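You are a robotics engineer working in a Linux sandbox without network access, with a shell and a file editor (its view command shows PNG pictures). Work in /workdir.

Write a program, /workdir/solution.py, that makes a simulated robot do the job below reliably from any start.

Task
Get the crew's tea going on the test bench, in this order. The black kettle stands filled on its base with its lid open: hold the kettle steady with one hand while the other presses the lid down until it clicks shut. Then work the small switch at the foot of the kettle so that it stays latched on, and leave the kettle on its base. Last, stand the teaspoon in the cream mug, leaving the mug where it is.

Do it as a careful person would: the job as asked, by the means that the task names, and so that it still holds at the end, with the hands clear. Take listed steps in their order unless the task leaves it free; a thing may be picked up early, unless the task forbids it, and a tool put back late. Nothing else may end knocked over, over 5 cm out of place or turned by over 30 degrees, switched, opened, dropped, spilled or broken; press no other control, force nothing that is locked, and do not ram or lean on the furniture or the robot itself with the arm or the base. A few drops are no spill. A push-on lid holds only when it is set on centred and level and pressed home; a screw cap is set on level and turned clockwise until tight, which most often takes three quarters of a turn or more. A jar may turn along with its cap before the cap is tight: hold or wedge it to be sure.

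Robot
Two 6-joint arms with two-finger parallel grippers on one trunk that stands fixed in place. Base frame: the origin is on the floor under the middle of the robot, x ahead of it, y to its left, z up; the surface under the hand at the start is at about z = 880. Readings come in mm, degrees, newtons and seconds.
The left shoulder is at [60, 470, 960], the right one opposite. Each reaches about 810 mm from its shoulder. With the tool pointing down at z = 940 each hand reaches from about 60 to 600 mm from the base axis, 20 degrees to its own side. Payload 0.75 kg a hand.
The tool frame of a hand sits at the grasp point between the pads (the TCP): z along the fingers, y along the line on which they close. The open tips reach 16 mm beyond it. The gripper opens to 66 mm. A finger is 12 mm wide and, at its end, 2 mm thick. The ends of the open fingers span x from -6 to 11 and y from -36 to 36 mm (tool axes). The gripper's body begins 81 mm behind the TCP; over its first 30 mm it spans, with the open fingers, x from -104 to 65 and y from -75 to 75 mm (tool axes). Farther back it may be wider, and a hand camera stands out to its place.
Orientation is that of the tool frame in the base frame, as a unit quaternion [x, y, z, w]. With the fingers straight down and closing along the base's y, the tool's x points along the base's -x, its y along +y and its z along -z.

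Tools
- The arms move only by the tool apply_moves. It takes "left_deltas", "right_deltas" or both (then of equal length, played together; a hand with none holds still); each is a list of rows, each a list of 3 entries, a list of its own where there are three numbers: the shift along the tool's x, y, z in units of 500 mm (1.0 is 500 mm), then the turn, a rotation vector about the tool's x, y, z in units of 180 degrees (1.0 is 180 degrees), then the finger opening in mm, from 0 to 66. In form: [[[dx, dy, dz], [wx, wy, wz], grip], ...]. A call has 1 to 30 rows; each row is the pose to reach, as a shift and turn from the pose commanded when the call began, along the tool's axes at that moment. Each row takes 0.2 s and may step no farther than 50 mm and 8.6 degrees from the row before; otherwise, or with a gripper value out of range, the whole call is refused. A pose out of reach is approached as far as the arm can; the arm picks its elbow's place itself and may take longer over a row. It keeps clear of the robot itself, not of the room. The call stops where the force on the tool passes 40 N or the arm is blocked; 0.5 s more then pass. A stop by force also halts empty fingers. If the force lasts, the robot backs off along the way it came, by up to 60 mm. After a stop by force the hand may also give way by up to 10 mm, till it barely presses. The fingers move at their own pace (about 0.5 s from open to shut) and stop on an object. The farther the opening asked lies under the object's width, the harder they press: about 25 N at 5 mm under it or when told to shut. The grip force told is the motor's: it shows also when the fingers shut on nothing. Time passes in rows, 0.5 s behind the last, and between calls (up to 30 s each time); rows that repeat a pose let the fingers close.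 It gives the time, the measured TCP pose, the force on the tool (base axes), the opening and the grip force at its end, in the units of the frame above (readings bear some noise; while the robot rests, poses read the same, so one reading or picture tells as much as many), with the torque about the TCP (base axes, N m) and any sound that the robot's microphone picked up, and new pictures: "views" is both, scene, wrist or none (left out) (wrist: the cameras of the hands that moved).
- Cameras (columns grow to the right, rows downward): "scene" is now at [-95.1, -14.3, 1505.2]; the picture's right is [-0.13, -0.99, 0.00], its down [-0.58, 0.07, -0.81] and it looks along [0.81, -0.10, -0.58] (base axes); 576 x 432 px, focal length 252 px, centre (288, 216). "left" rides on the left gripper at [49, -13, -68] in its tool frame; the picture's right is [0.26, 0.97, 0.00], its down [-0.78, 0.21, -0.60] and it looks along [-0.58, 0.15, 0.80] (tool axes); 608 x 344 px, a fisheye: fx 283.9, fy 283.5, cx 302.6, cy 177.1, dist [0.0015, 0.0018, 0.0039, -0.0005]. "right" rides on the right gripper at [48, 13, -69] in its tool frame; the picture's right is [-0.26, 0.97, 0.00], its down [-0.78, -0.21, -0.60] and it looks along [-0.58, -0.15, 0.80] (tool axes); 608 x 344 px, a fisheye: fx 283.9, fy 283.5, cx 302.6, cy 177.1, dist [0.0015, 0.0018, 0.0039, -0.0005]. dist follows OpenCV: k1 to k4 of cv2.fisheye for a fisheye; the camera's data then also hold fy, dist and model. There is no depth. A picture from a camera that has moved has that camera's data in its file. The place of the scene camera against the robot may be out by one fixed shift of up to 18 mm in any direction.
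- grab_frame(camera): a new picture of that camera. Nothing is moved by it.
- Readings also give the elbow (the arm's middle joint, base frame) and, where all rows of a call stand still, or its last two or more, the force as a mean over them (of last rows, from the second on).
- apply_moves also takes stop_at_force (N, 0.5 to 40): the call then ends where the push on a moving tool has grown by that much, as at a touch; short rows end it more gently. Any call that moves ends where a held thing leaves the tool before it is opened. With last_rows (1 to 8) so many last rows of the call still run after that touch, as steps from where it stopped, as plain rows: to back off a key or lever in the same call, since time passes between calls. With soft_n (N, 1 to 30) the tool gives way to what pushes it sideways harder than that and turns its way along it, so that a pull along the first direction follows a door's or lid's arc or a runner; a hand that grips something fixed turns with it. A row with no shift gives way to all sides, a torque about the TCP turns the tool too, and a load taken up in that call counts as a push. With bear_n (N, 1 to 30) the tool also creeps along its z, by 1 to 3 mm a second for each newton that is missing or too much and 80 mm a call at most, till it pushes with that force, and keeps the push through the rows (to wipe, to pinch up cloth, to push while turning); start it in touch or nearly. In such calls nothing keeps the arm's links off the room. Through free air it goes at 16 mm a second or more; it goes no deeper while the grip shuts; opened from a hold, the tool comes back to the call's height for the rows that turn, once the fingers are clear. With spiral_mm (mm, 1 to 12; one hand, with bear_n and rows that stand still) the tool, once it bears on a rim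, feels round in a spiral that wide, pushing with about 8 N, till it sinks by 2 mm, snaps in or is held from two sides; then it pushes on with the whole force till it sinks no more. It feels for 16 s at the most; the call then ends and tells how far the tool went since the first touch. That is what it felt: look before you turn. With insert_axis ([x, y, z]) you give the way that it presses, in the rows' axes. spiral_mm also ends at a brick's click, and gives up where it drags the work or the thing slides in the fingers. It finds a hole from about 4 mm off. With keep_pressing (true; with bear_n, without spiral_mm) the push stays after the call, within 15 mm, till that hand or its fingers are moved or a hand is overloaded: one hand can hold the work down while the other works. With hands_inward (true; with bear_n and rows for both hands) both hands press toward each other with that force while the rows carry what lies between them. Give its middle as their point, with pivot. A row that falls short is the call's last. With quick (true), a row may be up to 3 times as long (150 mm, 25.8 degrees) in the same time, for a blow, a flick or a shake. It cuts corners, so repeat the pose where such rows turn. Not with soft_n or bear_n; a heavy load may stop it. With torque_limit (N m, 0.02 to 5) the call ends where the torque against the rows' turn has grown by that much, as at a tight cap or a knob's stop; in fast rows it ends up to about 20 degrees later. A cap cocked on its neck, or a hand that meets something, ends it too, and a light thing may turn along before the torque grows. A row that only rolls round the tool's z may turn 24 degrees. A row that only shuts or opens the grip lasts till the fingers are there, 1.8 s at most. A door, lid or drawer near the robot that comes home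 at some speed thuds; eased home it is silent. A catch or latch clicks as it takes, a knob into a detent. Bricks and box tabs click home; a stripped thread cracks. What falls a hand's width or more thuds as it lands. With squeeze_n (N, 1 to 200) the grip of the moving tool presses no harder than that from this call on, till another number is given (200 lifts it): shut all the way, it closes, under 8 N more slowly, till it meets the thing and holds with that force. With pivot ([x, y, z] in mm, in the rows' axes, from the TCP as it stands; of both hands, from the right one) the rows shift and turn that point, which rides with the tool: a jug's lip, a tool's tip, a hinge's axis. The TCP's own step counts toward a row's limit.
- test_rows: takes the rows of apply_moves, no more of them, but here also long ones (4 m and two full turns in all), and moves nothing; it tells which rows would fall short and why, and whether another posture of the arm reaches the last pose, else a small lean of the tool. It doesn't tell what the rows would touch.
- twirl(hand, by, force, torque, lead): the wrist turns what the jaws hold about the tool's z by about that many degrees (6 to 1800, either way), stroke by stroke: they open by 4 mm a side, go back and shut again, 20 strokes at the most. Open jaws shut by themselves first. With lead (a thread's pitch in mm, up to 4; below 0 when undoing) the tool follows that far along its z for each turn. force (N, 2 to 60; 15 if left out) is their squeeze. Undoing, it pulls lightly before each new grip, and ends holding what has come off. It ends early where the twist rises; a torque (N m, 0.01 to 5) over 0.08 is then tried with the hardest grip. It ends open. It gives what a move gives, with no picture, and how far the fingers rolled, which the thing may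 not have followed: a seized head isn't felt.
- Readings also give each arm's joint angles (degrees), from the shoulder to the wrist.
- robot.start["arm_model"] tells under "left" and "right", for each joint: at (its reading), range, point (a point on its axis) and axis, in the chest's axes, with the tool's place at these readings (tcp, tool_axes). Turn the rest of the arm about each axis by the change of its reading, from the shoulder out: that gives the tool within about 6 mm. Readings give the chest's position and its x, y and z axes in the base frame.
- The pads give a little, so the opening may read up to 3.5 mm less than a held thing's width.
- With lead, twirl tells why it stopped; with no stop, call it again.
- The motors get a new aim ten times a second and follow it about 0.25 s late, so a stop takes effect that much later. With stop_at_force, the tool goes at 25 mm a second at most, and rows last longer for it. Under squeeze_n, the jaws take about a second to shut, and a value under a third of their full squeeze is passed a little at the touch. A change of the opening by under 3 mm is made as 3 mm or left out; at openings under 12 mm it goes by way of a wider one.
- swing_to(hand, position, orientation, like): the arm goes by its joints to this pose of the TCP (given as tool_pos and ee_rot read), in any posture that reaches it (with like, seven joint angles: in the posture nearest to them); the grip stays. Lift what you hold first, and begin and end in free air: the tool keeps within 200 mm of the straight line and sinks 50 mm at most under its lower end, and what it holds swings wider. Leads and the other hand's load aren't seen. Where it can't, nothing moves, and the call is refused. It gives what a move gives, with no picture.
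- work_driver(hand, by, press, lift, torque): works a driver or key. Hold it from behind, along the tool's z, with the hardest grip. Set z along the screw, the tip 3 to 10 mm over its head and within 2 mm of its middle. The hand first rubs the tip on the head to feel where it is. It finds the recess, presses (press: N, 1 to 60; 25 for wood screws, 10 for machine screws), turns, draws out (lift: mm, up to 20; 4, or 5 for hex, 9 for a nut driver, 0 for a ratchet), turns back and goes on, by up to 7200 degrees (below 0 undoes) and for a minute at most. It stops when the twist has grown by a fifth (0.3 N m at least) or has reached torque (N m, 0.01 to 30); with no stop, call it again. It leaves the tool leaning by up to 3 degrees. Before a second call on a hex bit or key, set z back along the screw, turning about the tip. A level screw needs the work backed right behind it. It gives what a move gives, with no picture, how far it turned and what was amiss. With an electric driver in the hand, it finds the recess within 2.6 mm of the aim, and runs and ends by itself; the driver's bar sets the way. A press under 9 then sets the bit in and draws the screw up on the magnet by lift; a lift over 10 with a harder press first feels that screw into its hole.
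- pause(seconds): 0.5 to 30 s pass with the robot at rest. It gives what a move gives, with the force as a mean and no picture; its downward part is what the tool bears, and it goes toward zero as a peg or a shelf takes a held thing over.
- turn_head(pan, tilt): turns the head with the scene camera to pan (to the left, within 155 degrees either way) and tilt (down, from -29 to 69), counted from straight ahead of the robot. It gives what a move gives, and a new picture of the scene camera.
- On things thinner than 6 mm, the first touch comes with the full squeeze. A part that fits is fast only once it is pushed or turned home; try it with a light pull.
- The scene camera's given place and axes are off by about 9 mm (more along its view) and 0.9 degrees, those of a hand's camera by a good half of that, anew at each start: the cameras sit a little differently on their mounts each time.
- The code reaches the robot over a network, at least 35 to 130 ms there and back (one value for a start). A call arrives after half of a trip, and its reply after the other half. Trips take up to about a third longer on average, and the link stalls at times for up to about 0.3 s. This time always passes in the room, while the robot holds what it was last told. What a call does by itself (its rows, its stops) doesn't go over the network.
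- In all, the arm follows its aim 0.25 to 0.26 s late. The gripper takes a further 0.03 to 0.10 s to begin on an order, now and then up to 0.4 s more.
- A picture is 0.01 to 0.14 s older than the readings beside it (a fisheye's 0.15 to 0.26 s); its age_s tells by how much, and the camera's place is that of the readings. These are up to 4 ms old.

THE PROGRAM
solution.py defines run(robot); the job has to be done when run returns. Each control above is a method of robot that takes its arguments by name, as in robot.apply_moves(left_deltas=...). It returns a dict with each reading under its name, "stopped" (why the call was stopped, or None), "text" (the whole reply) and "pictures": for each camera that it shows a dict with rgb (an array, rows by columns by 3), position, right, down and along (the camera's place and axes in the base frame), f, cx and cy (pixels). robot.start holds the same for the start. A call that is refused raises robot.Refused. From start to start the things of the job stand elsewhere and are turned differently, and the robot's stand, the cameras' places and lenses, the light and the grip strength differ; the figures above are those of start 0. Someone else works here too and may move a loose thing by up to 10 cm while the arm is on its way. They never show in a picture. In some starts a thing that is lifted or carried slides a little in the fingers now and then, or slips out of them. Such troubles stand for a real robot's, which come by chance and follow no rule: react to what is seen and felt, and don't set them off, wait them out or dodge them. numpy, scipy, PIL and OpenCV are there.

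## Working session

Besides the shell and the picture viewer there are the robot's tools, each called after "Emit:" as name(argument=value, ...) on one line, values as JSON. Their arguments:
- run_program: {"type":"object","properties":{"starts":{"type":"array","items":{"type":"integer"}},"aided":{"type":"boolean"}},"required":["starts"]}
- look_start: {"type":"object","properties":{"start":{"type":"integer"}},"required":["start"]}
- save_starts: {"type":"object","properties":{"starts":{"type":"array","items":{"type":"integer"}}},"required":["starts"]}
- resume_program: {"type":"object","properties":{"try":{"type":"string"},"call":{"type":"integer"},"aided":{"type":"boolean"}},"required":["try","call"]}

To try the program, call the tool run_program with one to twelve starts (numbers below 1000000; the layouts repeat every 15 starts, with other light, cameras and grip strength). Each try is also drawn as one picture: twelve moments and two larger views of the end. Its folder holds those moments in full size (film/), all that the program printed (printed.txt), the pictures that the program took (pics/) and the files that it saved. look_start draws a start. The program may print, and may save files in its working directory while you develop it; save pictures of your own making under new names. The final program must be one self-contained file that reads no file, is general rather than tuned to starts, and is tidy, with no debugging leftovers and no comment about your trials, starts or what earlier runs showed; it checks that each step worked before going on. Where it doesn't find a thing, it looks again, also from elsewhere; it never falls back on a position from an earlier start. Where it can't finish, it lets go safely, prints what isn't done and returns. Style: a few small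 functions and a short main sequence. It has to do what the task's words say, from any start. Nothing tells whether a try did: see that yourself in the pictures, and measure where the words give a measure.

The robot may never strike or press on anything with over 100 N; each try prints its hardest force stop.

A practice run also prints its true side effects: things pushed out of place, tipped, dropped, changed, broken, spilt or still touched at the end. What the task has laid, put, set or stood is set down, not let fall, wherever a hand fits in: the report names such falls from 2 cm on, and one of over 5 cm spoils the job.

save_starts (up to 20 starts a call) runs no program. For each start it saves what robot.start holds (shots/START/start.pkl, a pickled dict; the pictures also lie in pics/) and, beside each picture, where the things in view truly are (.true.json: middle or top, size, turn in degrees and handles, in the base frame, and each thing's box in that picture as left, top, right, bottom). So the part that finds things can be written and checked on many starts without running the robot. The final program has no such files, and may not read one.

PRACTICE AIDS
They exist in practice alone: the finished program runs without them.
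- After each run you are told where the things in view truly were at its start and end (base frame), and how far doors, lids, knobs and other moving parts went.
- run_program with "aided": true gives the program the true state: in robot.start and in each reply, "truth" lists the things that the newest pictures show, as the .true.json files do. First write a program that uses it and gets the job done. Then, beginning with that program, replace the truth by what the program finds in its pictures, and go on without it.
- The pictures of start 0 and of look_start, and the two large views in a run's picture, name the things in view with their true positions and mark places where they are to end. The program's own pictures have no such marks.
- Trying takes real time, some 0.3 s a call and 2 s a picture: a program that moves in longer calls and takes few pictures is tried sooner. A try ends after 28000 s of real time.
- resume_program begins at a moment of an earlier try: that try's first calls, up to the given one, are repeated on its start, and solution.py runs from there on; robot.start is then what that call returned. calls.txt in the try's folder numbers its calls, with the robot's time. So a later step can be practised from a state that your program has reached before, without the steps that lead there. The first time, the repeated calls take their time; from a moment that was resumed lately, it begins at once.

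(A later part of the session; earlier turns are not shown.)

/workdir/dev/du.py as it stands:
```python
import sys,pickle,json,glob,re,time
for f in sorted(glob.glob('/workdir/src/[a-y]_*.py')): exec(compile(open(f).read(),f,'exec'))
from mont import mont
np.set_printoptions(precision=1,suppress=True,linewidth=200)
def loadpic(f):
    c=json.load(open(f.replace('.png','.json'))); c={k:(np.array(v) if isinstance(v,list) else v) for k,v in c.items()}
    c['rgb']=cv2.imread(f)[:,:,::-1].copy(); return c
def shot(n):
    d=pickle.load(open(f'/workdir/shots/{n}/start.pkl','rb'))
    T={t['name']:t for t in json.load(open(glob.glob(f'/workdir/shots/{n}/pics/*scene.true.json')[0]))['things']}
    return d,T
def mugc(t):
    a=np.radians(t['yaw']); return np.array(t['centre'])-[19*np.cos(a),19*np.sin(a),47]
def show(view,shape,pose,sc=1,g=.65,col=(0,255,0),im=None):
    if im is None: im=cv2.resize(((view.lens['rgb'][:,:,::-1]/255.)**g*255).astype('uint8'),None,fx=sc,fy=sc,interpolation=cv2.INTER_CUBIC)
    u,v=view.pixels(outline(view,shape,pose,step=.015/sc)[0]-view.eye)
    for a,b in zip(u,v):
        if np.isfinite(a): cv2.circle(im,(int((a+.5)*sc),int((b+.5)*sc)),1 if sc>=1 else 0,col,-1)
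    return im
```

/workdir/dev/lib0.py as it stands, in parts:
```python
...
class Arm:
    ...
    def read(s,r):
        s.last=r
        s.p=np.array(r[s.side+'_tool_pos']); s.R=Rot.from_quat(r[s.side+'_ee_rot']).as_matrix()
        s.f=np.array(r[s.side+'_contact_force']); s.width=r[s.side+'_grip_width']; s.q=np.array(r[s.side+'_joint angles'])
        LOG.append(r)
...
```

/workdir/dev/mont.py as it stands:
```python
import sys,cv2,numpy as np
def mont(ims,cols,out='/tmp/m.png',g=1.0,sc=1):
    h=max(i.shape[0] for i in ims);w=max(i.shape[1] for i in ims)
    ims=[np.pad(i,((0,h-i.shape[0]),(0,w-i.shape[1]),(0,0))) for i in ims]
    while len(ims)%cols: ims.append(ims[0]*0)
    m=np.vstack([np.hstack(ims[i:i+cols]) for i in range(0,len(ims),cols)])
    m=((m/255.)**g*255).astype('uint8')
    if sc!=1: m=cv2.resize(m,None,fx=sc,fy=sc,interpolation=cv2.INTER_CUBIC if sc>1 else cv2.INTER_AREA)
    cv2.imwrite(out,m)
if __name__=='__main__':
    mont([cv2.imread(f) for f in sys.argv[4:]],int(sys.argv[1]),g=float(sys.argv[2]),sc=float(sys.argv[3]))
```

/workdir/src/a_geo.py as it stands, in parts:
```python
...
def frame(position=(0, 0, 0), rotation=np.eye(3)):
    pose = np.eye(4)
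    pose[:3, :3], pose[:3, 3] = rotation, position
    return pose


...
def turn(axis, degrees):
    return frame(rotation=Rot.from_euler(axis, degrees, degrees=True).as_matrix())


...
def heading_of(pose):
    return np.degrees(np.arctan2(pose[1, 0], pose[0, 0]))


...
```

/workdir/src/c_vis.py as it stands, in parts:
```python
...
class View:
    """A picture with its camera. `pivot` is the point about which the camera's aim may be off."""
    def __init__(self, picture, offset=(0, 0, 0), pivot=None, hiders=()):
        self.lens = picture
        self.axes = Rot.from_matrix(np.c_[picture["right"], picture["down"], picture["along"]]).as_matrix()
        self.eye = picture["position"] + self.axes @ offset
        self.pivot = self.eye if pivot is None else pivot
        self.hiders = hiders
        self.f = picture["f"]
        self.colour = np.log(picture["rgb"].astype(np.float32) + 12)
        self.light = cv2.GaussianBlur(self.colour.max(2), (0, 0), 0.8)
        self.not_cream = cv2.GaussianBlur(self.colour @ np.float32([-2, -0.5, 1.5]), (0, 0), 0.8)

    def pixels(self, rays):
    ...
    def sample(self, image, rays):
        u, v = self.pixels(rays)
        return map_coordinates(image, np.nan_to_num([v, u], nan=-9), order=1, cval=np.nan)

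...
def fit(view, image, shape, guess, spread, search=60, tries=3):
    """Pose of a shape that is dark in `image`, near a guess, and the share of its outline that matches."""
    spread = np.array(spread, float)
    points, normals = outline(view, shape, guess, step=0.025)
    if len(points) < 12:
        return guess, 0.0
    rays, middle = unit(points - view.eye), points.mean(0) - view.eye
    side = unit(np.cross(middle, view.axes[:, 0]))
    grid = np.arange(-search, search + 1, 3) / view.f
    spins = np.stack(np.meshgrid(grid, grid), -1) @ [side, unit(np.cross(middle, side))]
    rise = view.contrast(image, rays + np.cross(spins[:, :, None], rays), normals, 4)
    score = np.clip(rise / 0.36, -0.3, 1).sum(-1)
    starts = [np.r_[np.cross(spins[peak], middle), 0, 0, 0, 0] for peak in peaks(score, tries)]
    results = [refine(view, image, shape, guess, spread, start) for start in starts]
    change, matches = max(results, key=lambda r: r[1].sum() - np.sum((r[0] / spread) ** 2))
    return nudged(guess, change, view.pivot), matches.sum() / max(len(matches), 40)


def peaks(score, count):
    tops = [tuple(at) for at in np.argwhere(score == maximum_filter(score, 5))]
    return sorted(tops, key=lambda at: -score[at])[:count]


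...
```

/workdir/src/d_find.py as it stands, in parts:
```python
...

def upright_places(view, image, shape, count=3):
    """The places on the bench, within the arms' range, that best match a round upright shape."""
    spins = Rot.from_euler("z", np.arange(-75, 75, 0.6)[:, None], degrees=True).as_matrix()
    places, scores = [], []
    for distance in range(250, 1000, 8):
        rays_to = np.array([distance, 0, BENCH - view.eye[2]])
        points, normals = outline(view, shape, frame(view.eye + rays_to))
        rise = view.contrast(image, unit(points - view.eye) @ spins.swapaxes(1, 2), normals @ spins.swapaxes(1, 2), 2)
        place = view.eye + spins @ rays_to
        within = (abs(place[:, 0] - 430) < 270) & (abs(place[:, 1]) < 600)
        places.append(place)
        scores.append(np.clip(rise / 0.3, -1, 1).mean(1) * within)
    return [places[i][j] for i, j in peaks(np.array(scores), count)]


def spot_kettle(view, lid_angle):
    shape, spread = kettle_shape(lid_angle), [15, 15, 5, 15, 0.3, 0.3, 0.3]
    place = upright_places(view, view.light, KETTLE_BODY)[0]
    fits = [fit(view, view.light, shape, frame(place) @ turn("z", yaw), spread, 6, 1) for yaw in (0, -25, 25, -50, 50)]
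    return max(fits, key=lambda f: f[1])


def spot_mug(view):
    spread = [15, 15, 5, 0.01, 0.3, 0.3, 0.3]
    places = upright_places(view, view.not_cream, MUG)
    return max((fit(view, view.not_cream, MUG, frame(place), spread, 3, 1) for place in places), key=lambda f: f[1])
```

```bash
cd /workdir/src; python3 - <<'E'
s=open('d_find.py').read()
s=s.replace('''def upright_places(view, image, shape, count=3):
    """The places on the bench, within the arms' range, that best match a round upright shape."""''','''def upright_place(view, image, shape):
    """The place on the bench, within the arms' range, that best matches a round upright shape."""''')
s=s.replace('''    return [places[i][j] for i, j in peaks(np.array(scores), count)]''','''    i, j = peaks(np.array(scores), 1)[0]
    global DBG; DBG=[(round(scores[i][j],2),places[i][j][:2]) for i,j in peaks(np.array(scores),6) ]
    return places[i][j]''')
s=s.replace("upright_places(view, view.light, KETTLE_BODY)[0]","upright_place(view, view.light, KETTLE_BODY)")
s=s[:s.index('def spot_mug')]+'''def spot_mug(view):
    place = upright_place(view, view.not_cream, MUG)
    return fit(view, view.not_cream, MUG, frame(place), [15, 15, 5, 0.01, 0.3, 0.3, 0.3], 3, 1)


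'''
open('d_find.py','w').write(s)
s=open('c_vis.py').read()
s=s.replace("max(len(matches), 40)","max(len(matches), 20)")
open('c_vis.py','w').write(s)
E
cd ../dev; cat > t8.py <<'E'
from du import *
import du
for n in range(55):
    d,T=shot(n); v=View(d['pictures']['scene']); t=time.time()
    m,qm=spot_mug(v); D=du.DBG; o=[x for x in D if np.linalg.norm(x[1]-D[0][1])>50]
    if n%6==3 or D[0][0]-o[0][0]<.2: print(n,m[:3,3]-mugc(T['mug']),round(qm,2),D[0],o[:2])
E
python3 t8.py
```

```text
1 [ 5.5 -5.1  0.7] 0.97 (np.float32(0.92), array([ 442.1, -123.9])) [(np.float32(0.85), array([667.9, 457.3])), (np.float32(0.57), array([625.3, -81.2]))]
3 [13.1  0.8  0.7] 1.0 (np.float32(0.93), array([ 562.3, -314.7])) [(np.float32(0.69), array([197.3,  55.9])), (np.float32(0.64), array([ 177.3, -585.5]))]
4 [25.5 -3.5  2.5] 0.93 (np.float32(0.93), array([ 437.5, -123.3])) [(np.float32(0.82), array([664.4, 482.7])), (np.float32(0.59), array([605. , -69.1]))]
5 [12.9  9.  -0.3] 0.96 (np.float32(0.93), array([ 450.2, -202.8])) [(np.float32(0.82), array([669.4, 498.8])), (np.float32(0.61), array([633.3, 508.9]))]
6 [ 289.6 -463.1    5.2] 0.7 (np.float32(0.94), array([ 692.4, -599.9])) [(np.float32(0.93), array([ 440.3, -155.7])), (np.float32(0.62), array([573.9, 479.6]))]
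7 [  0.2 -19.5   1.5] 0.96 (np.float32(0.88), array([ 409.3, -265.7])) [(np.float32(0.79), array([630.4, 497. ])), (np.float32(0.6), array([672. , 445.7]))]
8 [  7.7 -16.1   0.8] 0.96 (np.float32(0.89), array([ 493.9, -236.8])) [(np.float32(0.79), array([698.5, 397.3])), (np.float32(0.67), array([630.9, 371. ]))]
9 [11.2 -3.9  2.8] 1.0 (np.float32(1.0), array([ 388.4, -186.3])) [(np.float32(0.76), array([ 625.4, -591.1])), (np.float32(0.75), array([666.1, 544.2]))]
10 [22.6 10.   1. ] 0.93 (np.float32(0.9), array([ 406.4, -241.8])) [(np.float32(0.86), array([645.2, 482.8])), (np.float32(0.66), array([689.1, 442.4]))]
13 [2.9 2.7 2.9] 0.93 (np.float32(0.92), array([ 451.6, -121.7])) [(np.float32(0.82), array([681.9, 501.6])), (np.float32(0.79), array([661.7, 488.5]))]
14 [ 12.4 -10.    2.9] 0.97 (np.float32(0.91), array([ 371.4, -307.5])) [(np.float32(0.81), array([663.2, 502.6])), (np.float32(0.65), array([510.6, 427.6]))]
15 [4.7 2.1 1.7] 1.0 (np.float32(1.0), array([ 363.5, -299.1])) [(np.float32(0.87), array([697.7, 489.5])), (np.float32(0.61), array([681. , 514.4]))]
16 [ 8.7 -4.3  2.6] 0.93 (np.float32(0.92), array([ 446. , -123.2])) [(np.float32(0.89), array([677.6, 468. ])), (np.float32(0.61), array([662. , 492.3]))]
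19 [  3.9 -12.2   3.7] 0.93 (np.float32(0.89), array([ 417.8, -133.4])) [(np.float32(0.83), array([646.8, 471.8])), (np.float32(0.62), array([492.5, 400.7]))]
21 [3.7 5.3 1. ] 0.97 (np.float32(0.96), array([ 419.9, -145.3])) [(np.float32(0.96), array([ 678. , -586.3])), (np.float32(0.74), array([692.3, 533.2]))]
22 [ 25.6 -12.2   3.6] 0.96 (np.float32(0.87), array([ 436.3, -259. ])) [(np.float32(0.8), array([687.3, 538. ])), (np.float32(0.65), array([ 639.2, -595.3]))]
23 [22.  -6.8  1.8] 0.93 (np.float32(0.89), array([ 511.4, -229.6])) [(np.float32(0.85), array([685.4, 421.8])), (np.float32(0.61), array([618.7, 393.3]))]
24 [11.5 -5.6 -0.4] 1.0 (np.float32(1.0), array([ 385.9, -187.2])) [(np.float32(0.85), array([650.6, 506.9])), (np.float32(0.72), array([ 619.2, -582.8]))]
25 [ 24.3 -10.2   2.2] 0.96 (np.float32(0.92), array([ 411.1, -268.5])) [(np.float32(0.76), array([668.6, 476.4])), (np.float32(0.55), array([639.3, 491.3]))]
27 [  2.  -10.8   1.6] 1.0 (np.float32(0.98), array([ 503.1, -172.4])) [(np.float32(0.78), array([623.3, 399.9])), (np.float32(0.65), array([672.1, 316.2]))]
28 [12.3 -4.2  2.3] 0.96 (np.float32(0.95), array([ 460.1, -131.3])) [(np.float32(0.81), array([655.9, 482.8])), (np.float32(0.68), array([502.9, 408.9]))]
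29 [7.3 1.3 2. ] 0.93 (np.float32(0.91), array([ 362.6, -293.4])) [(np.float32(0.87), array([616.7, 477.3])), (np.float32(0.7), array([664.4, 378.7]))]
30 [ 1.3 -6.1  2.8] 1.0 (np.float32(0.99), array([ 360.7, -304.2])) [(np.float32(0.8), array([692.5, 477.1])), (np.float32(0.58), array([557.2, 420.8]))]
31 [ 3.6 20.1  0.7] 1.0 (np.float32(0.95), array([443.4, -99.1])) [(np.float32(0.84), array([697.1, 502.9])), (np.float32(0.78), array([ 656., -597.]))]
33 [-9.5  9.6 -1.8] 0.96 (np.float32(0.96), array([ 538.8, -303.2])) [(np.float32(0.79), array([651.3, 374.7])), (np.float32(0.76), array([177.9,  57.3]))]
34 [20.8  4.5  0.7] 0.93 (np.float32(0.93), array([ 433.5, -117.9])) [(np.float32(0.8), array([662.1, 481.3])), (np.float32(0.62), array([514. , 415.4]))]
35 [ 0.8 -6.7  1. ] 0.96 (np.float32(0.95), array([ 436.7, -218.1])) [(np.float32(0.87), array([641.1, 468.8])), (np.float32(0.67), array([697.6, 436.1]))]
36 [-12.3 -13.6   0.8] 0.93 (np.float32(0.94), array([ 406.5, -162.6])) [(np.float32(0.79), array([697.5, 513.9])), (np.float32(0.63), array([548.3, 450.1]))]
37 [11.4 13.3  1. ] 0.96 (np.float32(0.86), array([ 428.2, -233.1])) [(np.float32(0.8), array([654.2, 541.6])), (np.float32(0.76), array([ 637.8, -575.1]))]
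39 [ 8.6 -0.3 -0.4] 1.0 (np.float32(1.0), array([ 380.4, -185.1])) [(np.float32(0.84), array([641. , 506.1])), (np.float32(0.83), array([ 618.8, -586.4]))]
40 [ 8.2 -1.9  2.4] 0.93 (np.float32(0.96), array([ 399.6, -258.3])) [(np.float32(0.79), array([619.1, 482.9])), (np.float32(0.72), array([638.9, 496.4]))]
43 [23.2  1.3  2.6] 0.96 (np.float32(0.93), array([ 475.8, -126.3])) [(np.float32(0.78), array([654.9, 478.3])), (np.float32(0.77), array([675.5, 490.7]))]
44 [-1.1 -0.5  0.5] 0.93 (np.float32(0.92), array([ 356.6, -297.3])) [(np.float32(0.8), array([643.8, 460.8])), (np.float32(0.57), array([687. , 420.4]))]
45 [-8.4 -0.3  2.1] 0.97 (np.float32(0.97), array([ 348.7, -298.9])) [(np.float32(0.79), array([675.9, 479.5])), (np.float32(0.6), array([541.1, 422.6]))]
46 [10.2  4.   2.7] 0.97 (np.float32(0.95), array([ 444.4, -117.1])) [(np.float32(0.85), array([697.4, 481. ])), (np.float32(0.64), array([636.2, -67.3]))]
49 [21.5  8.3  3.2] 0.93 (np.float32(0.92), array([ 433.4, -114. ])) [(np.float32(0.83), array([670. , 495.2])), (np.float32(0.65), array([521.7, 429.5]))]
50 [12.6 -3.9  1.5] 0.96 (np.float32(0.95), array([ 446. , -212.2])) [(np.float32(0.82), array([639. , 471.2])), (np.float32(0.63), array([683. , 431.7]))]
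51 [ 15.6 -15.3   2.2] 0.96 (np.float32(0.91), array([ 434.3, -166.8])) [(np.float32(0.65), array([581.2, 467.3])), (np.float32(0.62), array([665.9, 263.1]))]
52 [21.1 15.8 -1.2] 0.93 (np.float32(0.91), array([ 430.2, -238.8])) [(np.float32(0.78), array([ 630.9, -553.8])), (np.float32(0.76), array([664.7, 523.2]))]
53 [-14.7  -3.3   1.7] 0.93 (np.float32(0.9), array([ 471.9, -221.9])) [(np.float32(0.78), array([661.3, 413.9])), (np.float32(0.75), array([682.3, 425.5]))]
```

```bash
cd /workdir/dev; cat > t9.py <<'E'
from du import *
np.set_printoptions(precision=2)
A=[]
for n in range(55):
    d,T=shot(n); v=View(d['pictures']['scene'])
    c=mugc(T['mug'])+[0,0,40]; col=lambda P:np.nanmedian([v.sample(v.colour[...,k],P-v.eye) for k in range(3)],axis=1)
    m=col(c+np.random.randn(50,3)*6); b=col(np.c_[np.random.uniform(280,560,500),np.random.uniform(-500,500,500),np.full(500,880)]); a=np.median(v.colour.reshape(-1,3),0)
    y=v.colour[...,0]-v.colour[...,2]
    A.append([(m-b)[0],(m-b)[0]-(m-b)[2],(m-b)[0]-(m-b)[1],m[0]-m[2]-np.median(y),b[0]-b[2]-np.median(y)])
A=np.array(A);print(A.min(0),A.mean(0),A.max(0))
E
python3 t9.py
```

```text
[ 0.33  0.08  0.05  0.05 -0.04] [ 0.41  0.13  0.07  0.1  -0.02] [ 0.51  0.16  0.08  0.14 -0.  ]
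```

```bash
cd /workdir/src; python3 - <<'E'
s=open('c_vis.py').read()
s=s.replace('''        self.not_cream = cv2.GaussianBlur(self.colour @ np.float32([-2, -0.5, 1.5]), (0, 0), 0.8)
''','''        warmth = cv2.GaussianBlur(self.colour[..., 0] - self.colour[..., 2], (0, 0), 1.0)
        self.not_cream = 2 * abs(warmth - np.median(warmth) - 0.14) - self.light
''')
open('c_vis.py','w').write(s)
s=open('d_find.py').read()
s=s.replace("np.clip(rise / 0.3, -1, 1).mean(1)","np.clip(rise / 0.45, -1, 1).mean(1)")
open('d_find.py','w').write(s)
E
cd ../dev; python3 t8.py
```

```text
3 [13.2  0.5  0.4] 1.0 (np.float32(0.89), array([ 562.3, -314.7])) [(np.float32(0.62), array([618.7, -27.3])), (np.float32(0.55), array([168.2, 204.5]))]
9 [11.3 -4.1  2.8] 1.0 (np.float32(0.94), array([ 388.4, -186.3])) [(np.float32(0.52), array([457.2,  76.6])), (np.float32(0.47), array([540.4, 429.6]))]
15 [5.  1.8 1.3] 1.0 (np.float32(0.96), array([ 363.5, -299.1])) [(np.float32(0.54), array([587.9, 378.2])), (np.float32(0.47), array([461.2, 242.4]))]
21 [3.7 5.5 0.6] 0.97 (np.float32(0.93), array([ 419.9, -145.3])) [(np.float32(0.56), array([554.8, 405.9])), (np.float32(0.56), array([575.4, 418.1]))]
27 [  2.  -10.3   1.4] 1.0 (np.float32(0.99), array([ 503.1, -172.4])) [(np.float32(0.56), array([513.7, 298.4])), (np.float32(0.53), array([676.4, -59.5]))]
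33 [-9.3  9.5 -1.7] 1.0 (np.float32(0.94), array([ 538.8, -303.2])) [(np.float32(0.62), array([ 165.7, -576.3])), (np.float32(0.55), array([588.9, -22.8]))]
39 [ 9.  -0.5 -0.7] 1.0 (np.float32(0.99), array([ 382.1, -180.1])) [(np.float32(0.6), array([654. , 149.3])), (np.float32(0.49), array([691.1, 166.3]))]
45 [-8.5 -0.3  2.2] 0.97 (np.float32(0.95), array([ 348.7, -298.9])) [(np.float32(0.52), array([557.2, 366.8])), (np.float32(0.46), array([674. ,   5.9]))]
51 [ 16.  -15.5   2.3] 0.96 (np.float32(0.88), array([ 434.3, -166.8])) [(np.float32(0.64), array([611.4, 415.5])), (np.float32(0.55), array([523.2,  68.8]))]
```

```bash
cd /workdir/src; python3 - <<'E'
s=open('d_find.py').read()
s=s.replace('''    global DBG; DBG=[(round(scores[i][j],2),places[i][j][:2]) for i,j in peaks(np.array(scores),6) ]
''','')
s+='''def spoon_stencils(heading, cell):
    """Masks of the bowl, the handle and the bare bench around them, as seen from above."""
    grid = np.arange(-90, 90.1, cell)
    x, y = np.moveaxis(np.stack(np.meshgrid(grid, grid, indexing="ij"), -1) @ turn("z", heading)[:2, :2], -1, 0)

    def bowl(grow):
        return np.hypot((x - 47) / (23 + grow), y / (14.5 + grow)) < 1

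    def handle(grow):
        return (abs(x + 23) < 47 + grow) & (abs(y) < 2.6 + grow)

    around = (bowl(13) | handle(13)) & ~(bowl(5) | handle(6))
    return [mask / np.float32(mask.sum()) for mask in (bowl(-1), handle(0), around)]


def spot_spoon(view, middle=(430, 0), half=(290, 620), cell=2.0):
    """The spoon's pose (x toward its bowl) within a rectangle on the bench, and how well it matches."""
    xs, ys = (np.arange(m - h, m + h, cell) for m, h in zip(middle, half))
    places = np.stack(np.meshgrid(xs, ys, [BENCH + 7], indexing="ij"), -1)[:, :, 0]
    above = view.sample(view.colour.mean(2), places - view.eye)
    seen = np.isfinite(above)
    levels = np.clip(np.nan_to_num(above) * 60 - 110, 0, 255).astype(np.uint8)
    marks = np.clip(abs(levels - cv2.medianBlur(levels, 31).astype(np.float32)) / 15, 0, 1)
    best = (frame(), -1.0)
    for heading in range(0, 360, 4):
        bowl, handle, around = (cv2.filter2D(marks, -1, mask) for mask in spoon_stencils(heading, cell))
        score = (np.minimum(bowl, 1.5 * handle) + handle) / 2 - 1.5 * around - ~seen
        at = np.unravel_index(score.argmax(), score.shape)
        if score[at] > best[1]:
            best = (frame(places[at] - 7 * UP) @ turn("z", heading), score[at])
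        global DBG; DBG=score if heading==0 else np.maximum(DBG,score)
    return best


'''
open('d_find.py','w').write(s)
E
cd ../dev; cat > t8.py <<'E'
from du import *
import du
for n in range(55):
    d,T=shot(n); v=View(d['pictures']['scene']); t=time.time()
    m,qm=spot_spoon(v); D=du.DBG.copy(); c=T['teaspoon']['centre']
    i,j=int((m[0,3]-140)/2),int((m[1,3]+620)/2); D[max(i-35,0):i+35,j-35:j+35]=-1; a=np.unravel_index(D.argmax(),D.shape)
    print(n,(m[:3,3]-c)[:2],round((heading_of(m)-T['teaspoon']['yaw']+180)%360-180),'%.2f %.2f'%(qm,D.max()),(int(a[0]*2+140),int(a[1]*2-620)),end=' | ' if n%2==0 else '\n')
print(time.time()-t)
E
python3 t8.py
```

```text
0 [15. -6.] -1 0.56 0.48 (226, -94) | 1 [ 7. -5.] -3 0.55 0.52 (624, 610)
2 [22.  8.] 2 0.69 0.49 (248, 544) | 3 [8. 1.] 4 0.60 0.52 (180, 362)
4 [24. -5.] 2 0.63 0.42 (180, -230) | 5 [11. 11.] -4 0.69 0.47 (174, 322)
6 [19.  1.] -5 0.65 0.47 (172, -380) | 7 [ -6. -19.] 0 0.59 0.49 (158, 316)
8 [-85. 676.] -45 0.45 0.45 (192, -512) | 9 [ 8. -6.] -2 0.63 0.43 (166, -178)
10 [19. 10.] -1 0.76 0.45 (184, 80) | 11 [-12.   9.] -2 0.72 0.52 (224, 538)
12 [ 0. -5.] 2 0.71 0.46 (162, 56) | 13 [0. 5.] 1 0.68 0.53 (166, 180)
14 [-224.  206.] -176 0.57 0.46 (160, 168) | 15 [7. 6.] 3 0.57 0.45 (172, -580)
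16 [ 7. -7.] -3 0.57 0.44 (220, 290) | 17 [12. -2.] -2 0.58 0.49 (690, 606)
18 [ 0. -1.] 4 0.61 0.58 (204, 402) | 19 [  2. -17.] 2 0.65 0.56 (166, -108)
20 [17.  3.] -4 0.68 0.48 (194, 160) | 21 [1. 5.] -5 0.64 0.50 (186, -550)
22 [ 14. -11.] 0 0.51 0.50 (194, 170) | 23 [13. -6.] 7 0.56 0.52 (174, 426)
24 [10. -4.] -2 0.66 0.45 (172, -180) | 25 [23. -2.] -1 0.72 0.44 (182, 330)
26 [12.  3.] -2 0.72 0.49 (714, 58) | 27 [  2. -13.] 2 0.69 0.48 (172, 110)
28 [10. -3.] 5 0.58 0.47 (170, 350) | 29 [184. 724.] -8 0.46 0.46 (168, 80)
30 [ 3. -2.] -1 0.59 0.49 (216, -248) | 31 [ 1. 21.] -3 0.51 0.47 (222, 320)
32 [ 0. -2.] -2 0.65 0.44 (244, 540) | 33 [-10.   7.] 4 0.62 0.55 (224, 440)
34 [20.  3.] 2 0.58 0.45 (188, 148) | 35 [-1. -5.] -4 0.67 0.45 (160, 66)
36 [-11.  -9.] -5 0.69 0.50 (216, 348) | 37 [ 6. 15.] 0 0.56 0.49 (166, 204)
38 [-97. -64.] -153 0.55 0.48 (646, 558) | 39 [6. 0.] -2 0.64 0.43 (182, 96)
40 [3. 2.] -1 0.80 0.47 (164, -238) | 41 [14. -3.] -2 0.76 0.46 (188, -534)
42 [ 4. -3.] 2 0.67 0.53 (162, 26) | 43 [20.  1.] 5 0.69 0.45 (178, 352)
44 [206. 734.] -8 0.50 0.45 (164, 322) | 45 [-7.  4.] -1 0.66 0.47 (208, -244)
46 [9. 7.] -3 0.51 0.44 (226, 300) | 47 [ 6. -2.] 2 0.66 0.45 (238, 540)
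48 [ 20. -11.] 4 0.55 0.50 (168, 188) | 49 [20.  3.] 2 0.67 0.54 (188, 176)
50 [ 9. -7.] 0 0.60 0.43 (164, 30) | 51 [13. -7.] -5 0.75 0.44 (466, 246)
52 [18. 11.] 0 0.55 0.48 (506, -592) | 53 [-115.  -52.] -153 0.51 0.46 (202, 284)
54 [22. -8.] -2 0.62 0.48 (196, 124) | 1.6990437507629395
```

```bash
cd /workdir/dev; cat > t4.py <<'E'
from du import *
ims=[]
for n in (8,14,29,38,44,53,22,31):
    d,T=shot(n); c=np.array(T['teaspoon']['centre']); v=View(d['pictures']['scene'])
    g=np.stack(np.meshgrid(np.arange(130,-130,-2.),np.arange(130,-130,-2.),indexing='ij'),-1)
    P=np.dstack([g+c[:2],np.full(g.shape[:2],887.)])
    C=np.dstack([v.sample(v.colour[...,k],P-v.eye) for k in range(3)])
    L=np.clip(C*60-110,0,255).astype('uint8'); D=(L.astype(float)-cv2.medianBlur(L,31))/60
    ims+=[(np.exp(C[...,::-1])-12).clip(0,255).astype('uint8'),np.dstack([np.clip(abs(D.mean(2))/.25,0,1)*255]*3).astype('uint8'),np.dstack([np.clip((D[...,0]-D[...,1])/.08,0,1)*255]*3).astype('uint8')]
mont(ims,6,sc=1.6)
E
python3 t4.py
```

```text
(no output)
```

View /tmp/m.png

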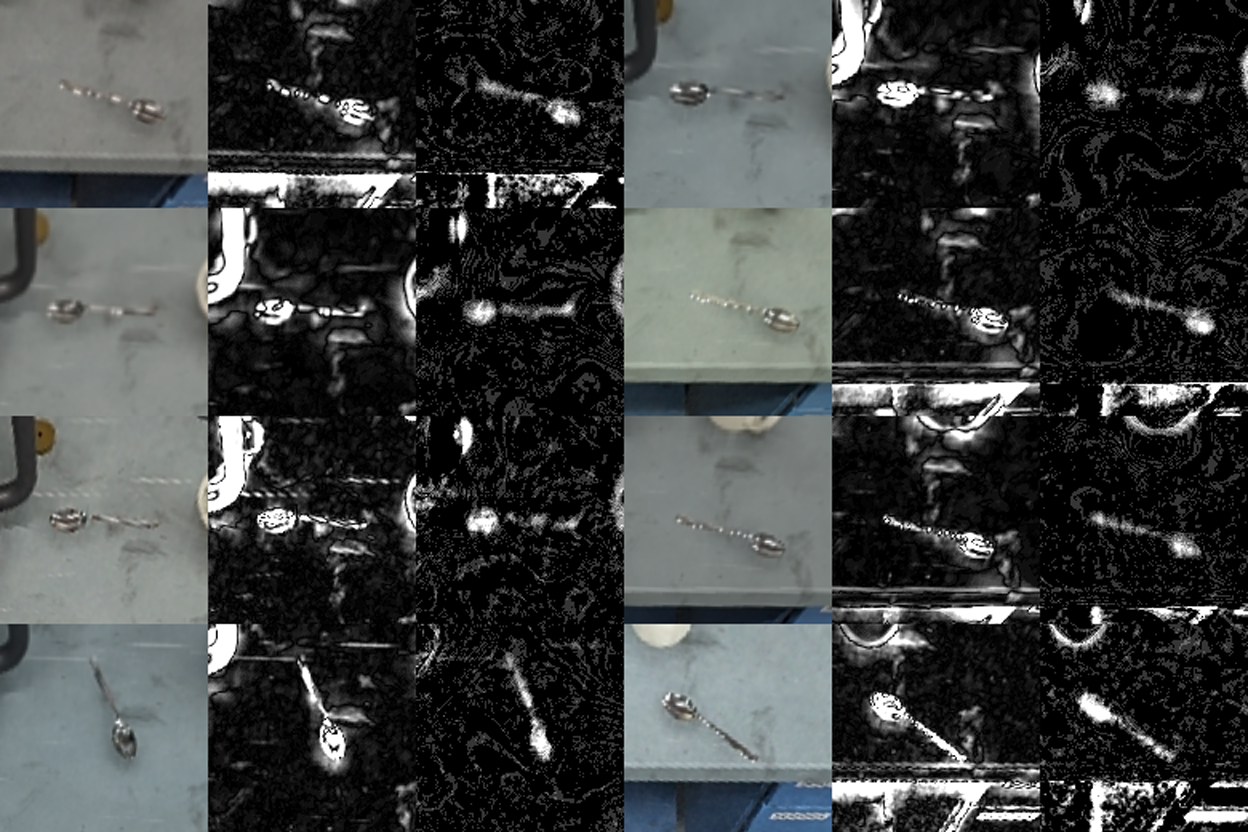

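```bash
cd /workdir/src; python3 - <<'E'
s=open('d_find.py').read()
s=s[:s.index('def spot_spoon')]+'''def metal_marks(view, places):
    """For a grid of places: how much each looks like bright metal, and how much unlike bare bench."""
    red, green, blue = (view.sample(view.colour[..., k], places - view.eye) for k in range(3))
    seen = np.isfinite(red)
    layers = np.nan_to_num(np.dstack([(red + green + blue) / 3 - 4, 6 * (red - green), 3 * (green - blue)]))
    ground = (cv2.medianBlur(np.clip(layers * 64 + 128.5, 0, 255).astype(np.uint8), 31) - 128.0) / 64
    marks = np.clip(abs(layers - ground)[..., 0] / 0.2, 0, 1) + np.clip((layers - ground)[..., 1] / 0.3, -0.5, 1)
    plain = seen & (layers[..., 0] > 0.3) & (cv2.blur(abs(marks), (15, 15)) < 0.4)
    bench = np.median(ground[plain], 0) if plain.any() else 9
    foreign = np.clip(np.linalg.norm(layers - bench, axis=2) / 0.3 - 1, 0, 1)
    return np.float32(marks / 2 * seen), np.float32(np.maximum(foreign, 0.5 * ~seen))


def spot_spoon(view, middle=(430, 0), half=(290, 620), cell=2.0):
    """The spoon's pose (x toward its bowl) within a rectangle on the bench, and how well it matches."""
    xs, ys = (np.arange(m - h, m + h, cell) for m, h in zip(middle, half))
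    places = np.stack(np.meshgrid(xs, ys, [BENCH + 7], indexing="ij"), -1)[:, :, 0]
    marks, foreign = metal_marks(view, places)
    best = (frame(), -1.0)
    for heading in range(0, 360, 4):
        masks = spoon_stencils(heading, cell)
        bowl, handle, around = (cv2.filter2D(a, -1, b) for a, b in zip((marks, marks, abs(marks) + foreign), masks))
        score = (np.minimum(bowl, 2.5 * handle) + np.minimum(bowl, handle)) / 2 - around
        at = np.unravel_index(score.argmax(), score.shape)
        if score[at] > best[1]:
            best = (frame(places[at] - 7 * UP) @ turn("z", heading), score[at])
        global DBG; DBG=score if heading==0 else np.maximum(DBG,score)
    return best


'''
open('d_find.py','w').write(s)
E
cd ../dev; python3 t8.py
```

```text
0 [17. -8.] 3 0.68 0.39 (598, -242) | 1 [ 5. -7.] -3 0.74 0.34 (618, -288)
2 [22.  8.] 2 0.81 0.34 (448, -224) | 3 [ 8. -1.] 4 0.67 0.27 (354, -114)
4 [24. -5.] 2 0.74 0.40 (592, -290) | 5 [11. 11.] -4 0.80 0.32 (610, -212)
6 [19.  1.] -5 0.72 0.39 (654, -244) | 7 [ -4. -19.] 0 0.71 0.43 (568, -256)
8 [ 7. -8.] 3 0.61 0.40 (668, 532) | 9 [ 8. -4.] -2 0.80 0.38 (580, -238)
10 [17. 10.] -1 0.78 0.39 (548, -220) | 11 [-10.   9.] 2 0.64 0.30 (680, -204)
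12 [ 0. -5.] 2 0.70 0.42 (562, -340) | 13 [0. 5.] 1 0.81 0.45 (510, -230)
14 [12.  4.] -4 0.58 0.38 (586, -290) | 15 [5. 6.] 3 0.73 0.38 (620, -282)
16 [ 5. -7.] -3 0.70 0.37 (628, -292) | 17 [6. 2.] 2 0.77 0.38 (692, 604)
18 [-2.  3.] 0 0.75 0.28 (410, -276) | 19 [  2. -17.] 2 0.77 0.38 (594, 602)
20 [17.  3.] -4 0.82 0.27 (236, -130) | 21 [1. 7.] -5 0.70 0.36 (568, -176)
22 [26. -9.] 0 0.66 0.34 (596, -244) | 23 [13. -6.] 7 0.70 0.46 (718, -486)
24 [10. -6.] -2 0.82 0.38 (570, -240) | 25 [23. -2.] -1 0.82 0.38 (594, -298)
26 [12.  3.] 2 0.74 0.31 (714, -280) | 27 [  4. -15.] 2 0.79 0.41 (568, -348)
28 [10. -3.] 5 0.74 0.41 (522, -236) | 29 [2. 2.] 0 0.58 0.37 (532, -230)
30 [ 3. -2.] -1 0.78 0.40 (618, -290) | 31 [ 1. 21.] -3 0.70 0.37 (614, -264)
32 [ 0. -2.] -2 0.81 0.34 (426, -238) | 33 [-10.   7.] 4 0.68 0.29 (338, -108)
34 [20.  5.] 2 0.71 0.37 (636, -272) | 35 [-3. -5.] -4 0.79 0.30 (592, -230)
36 [-11.  -9.] -5 0.80 0.39 (600, -254) | 37 [ 6. 13.] 0 0.66 0.32 (578, -220)
38 [  5. -20.] 3 0.58 0.41 (648, 566) | 39 [8. 0.] -2 0.70 0.33 (564, -236)
40 [3. 2.] 3 0.84 0.35 (578, -284) | 41 [10. -3.] -2 0.77 0.29 (444, -76)
42 [ 6. -5.] 2 0.84 0.38 (600, 576) | 43 [20. -1.] 1 0.82 0.41 (532, -234)
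44 [-2.  0.] -4 0.56 0.41 (594, 608) | 45 [-9.  4.] -1 0.76 0.36 (612, -282)
46 [7. 5.] -3 0.65 0.40 (624, -284) | 47 [ 6. -4.] 2 0.78 0.30 (432, -236)
48 [18. -9.] 0 0.73 0.28 (364, -120) | 49 [18.  7.] 2 0.70 0.32 (588, -280)
50 [ 9. -7.] 0 0.74 0.32 (618, -224) | 51 [13. -7.] -5 0.81 0.35 (592, -206)
52 [24. 13.] 0 0.68 0.36 (586, -218) | 53 [-17.   0.] 3 0.61 0.39 (630, 594)
54 [24. -6.] -2 0.77 0.36 (598, -248) | 1.848463773727417
```

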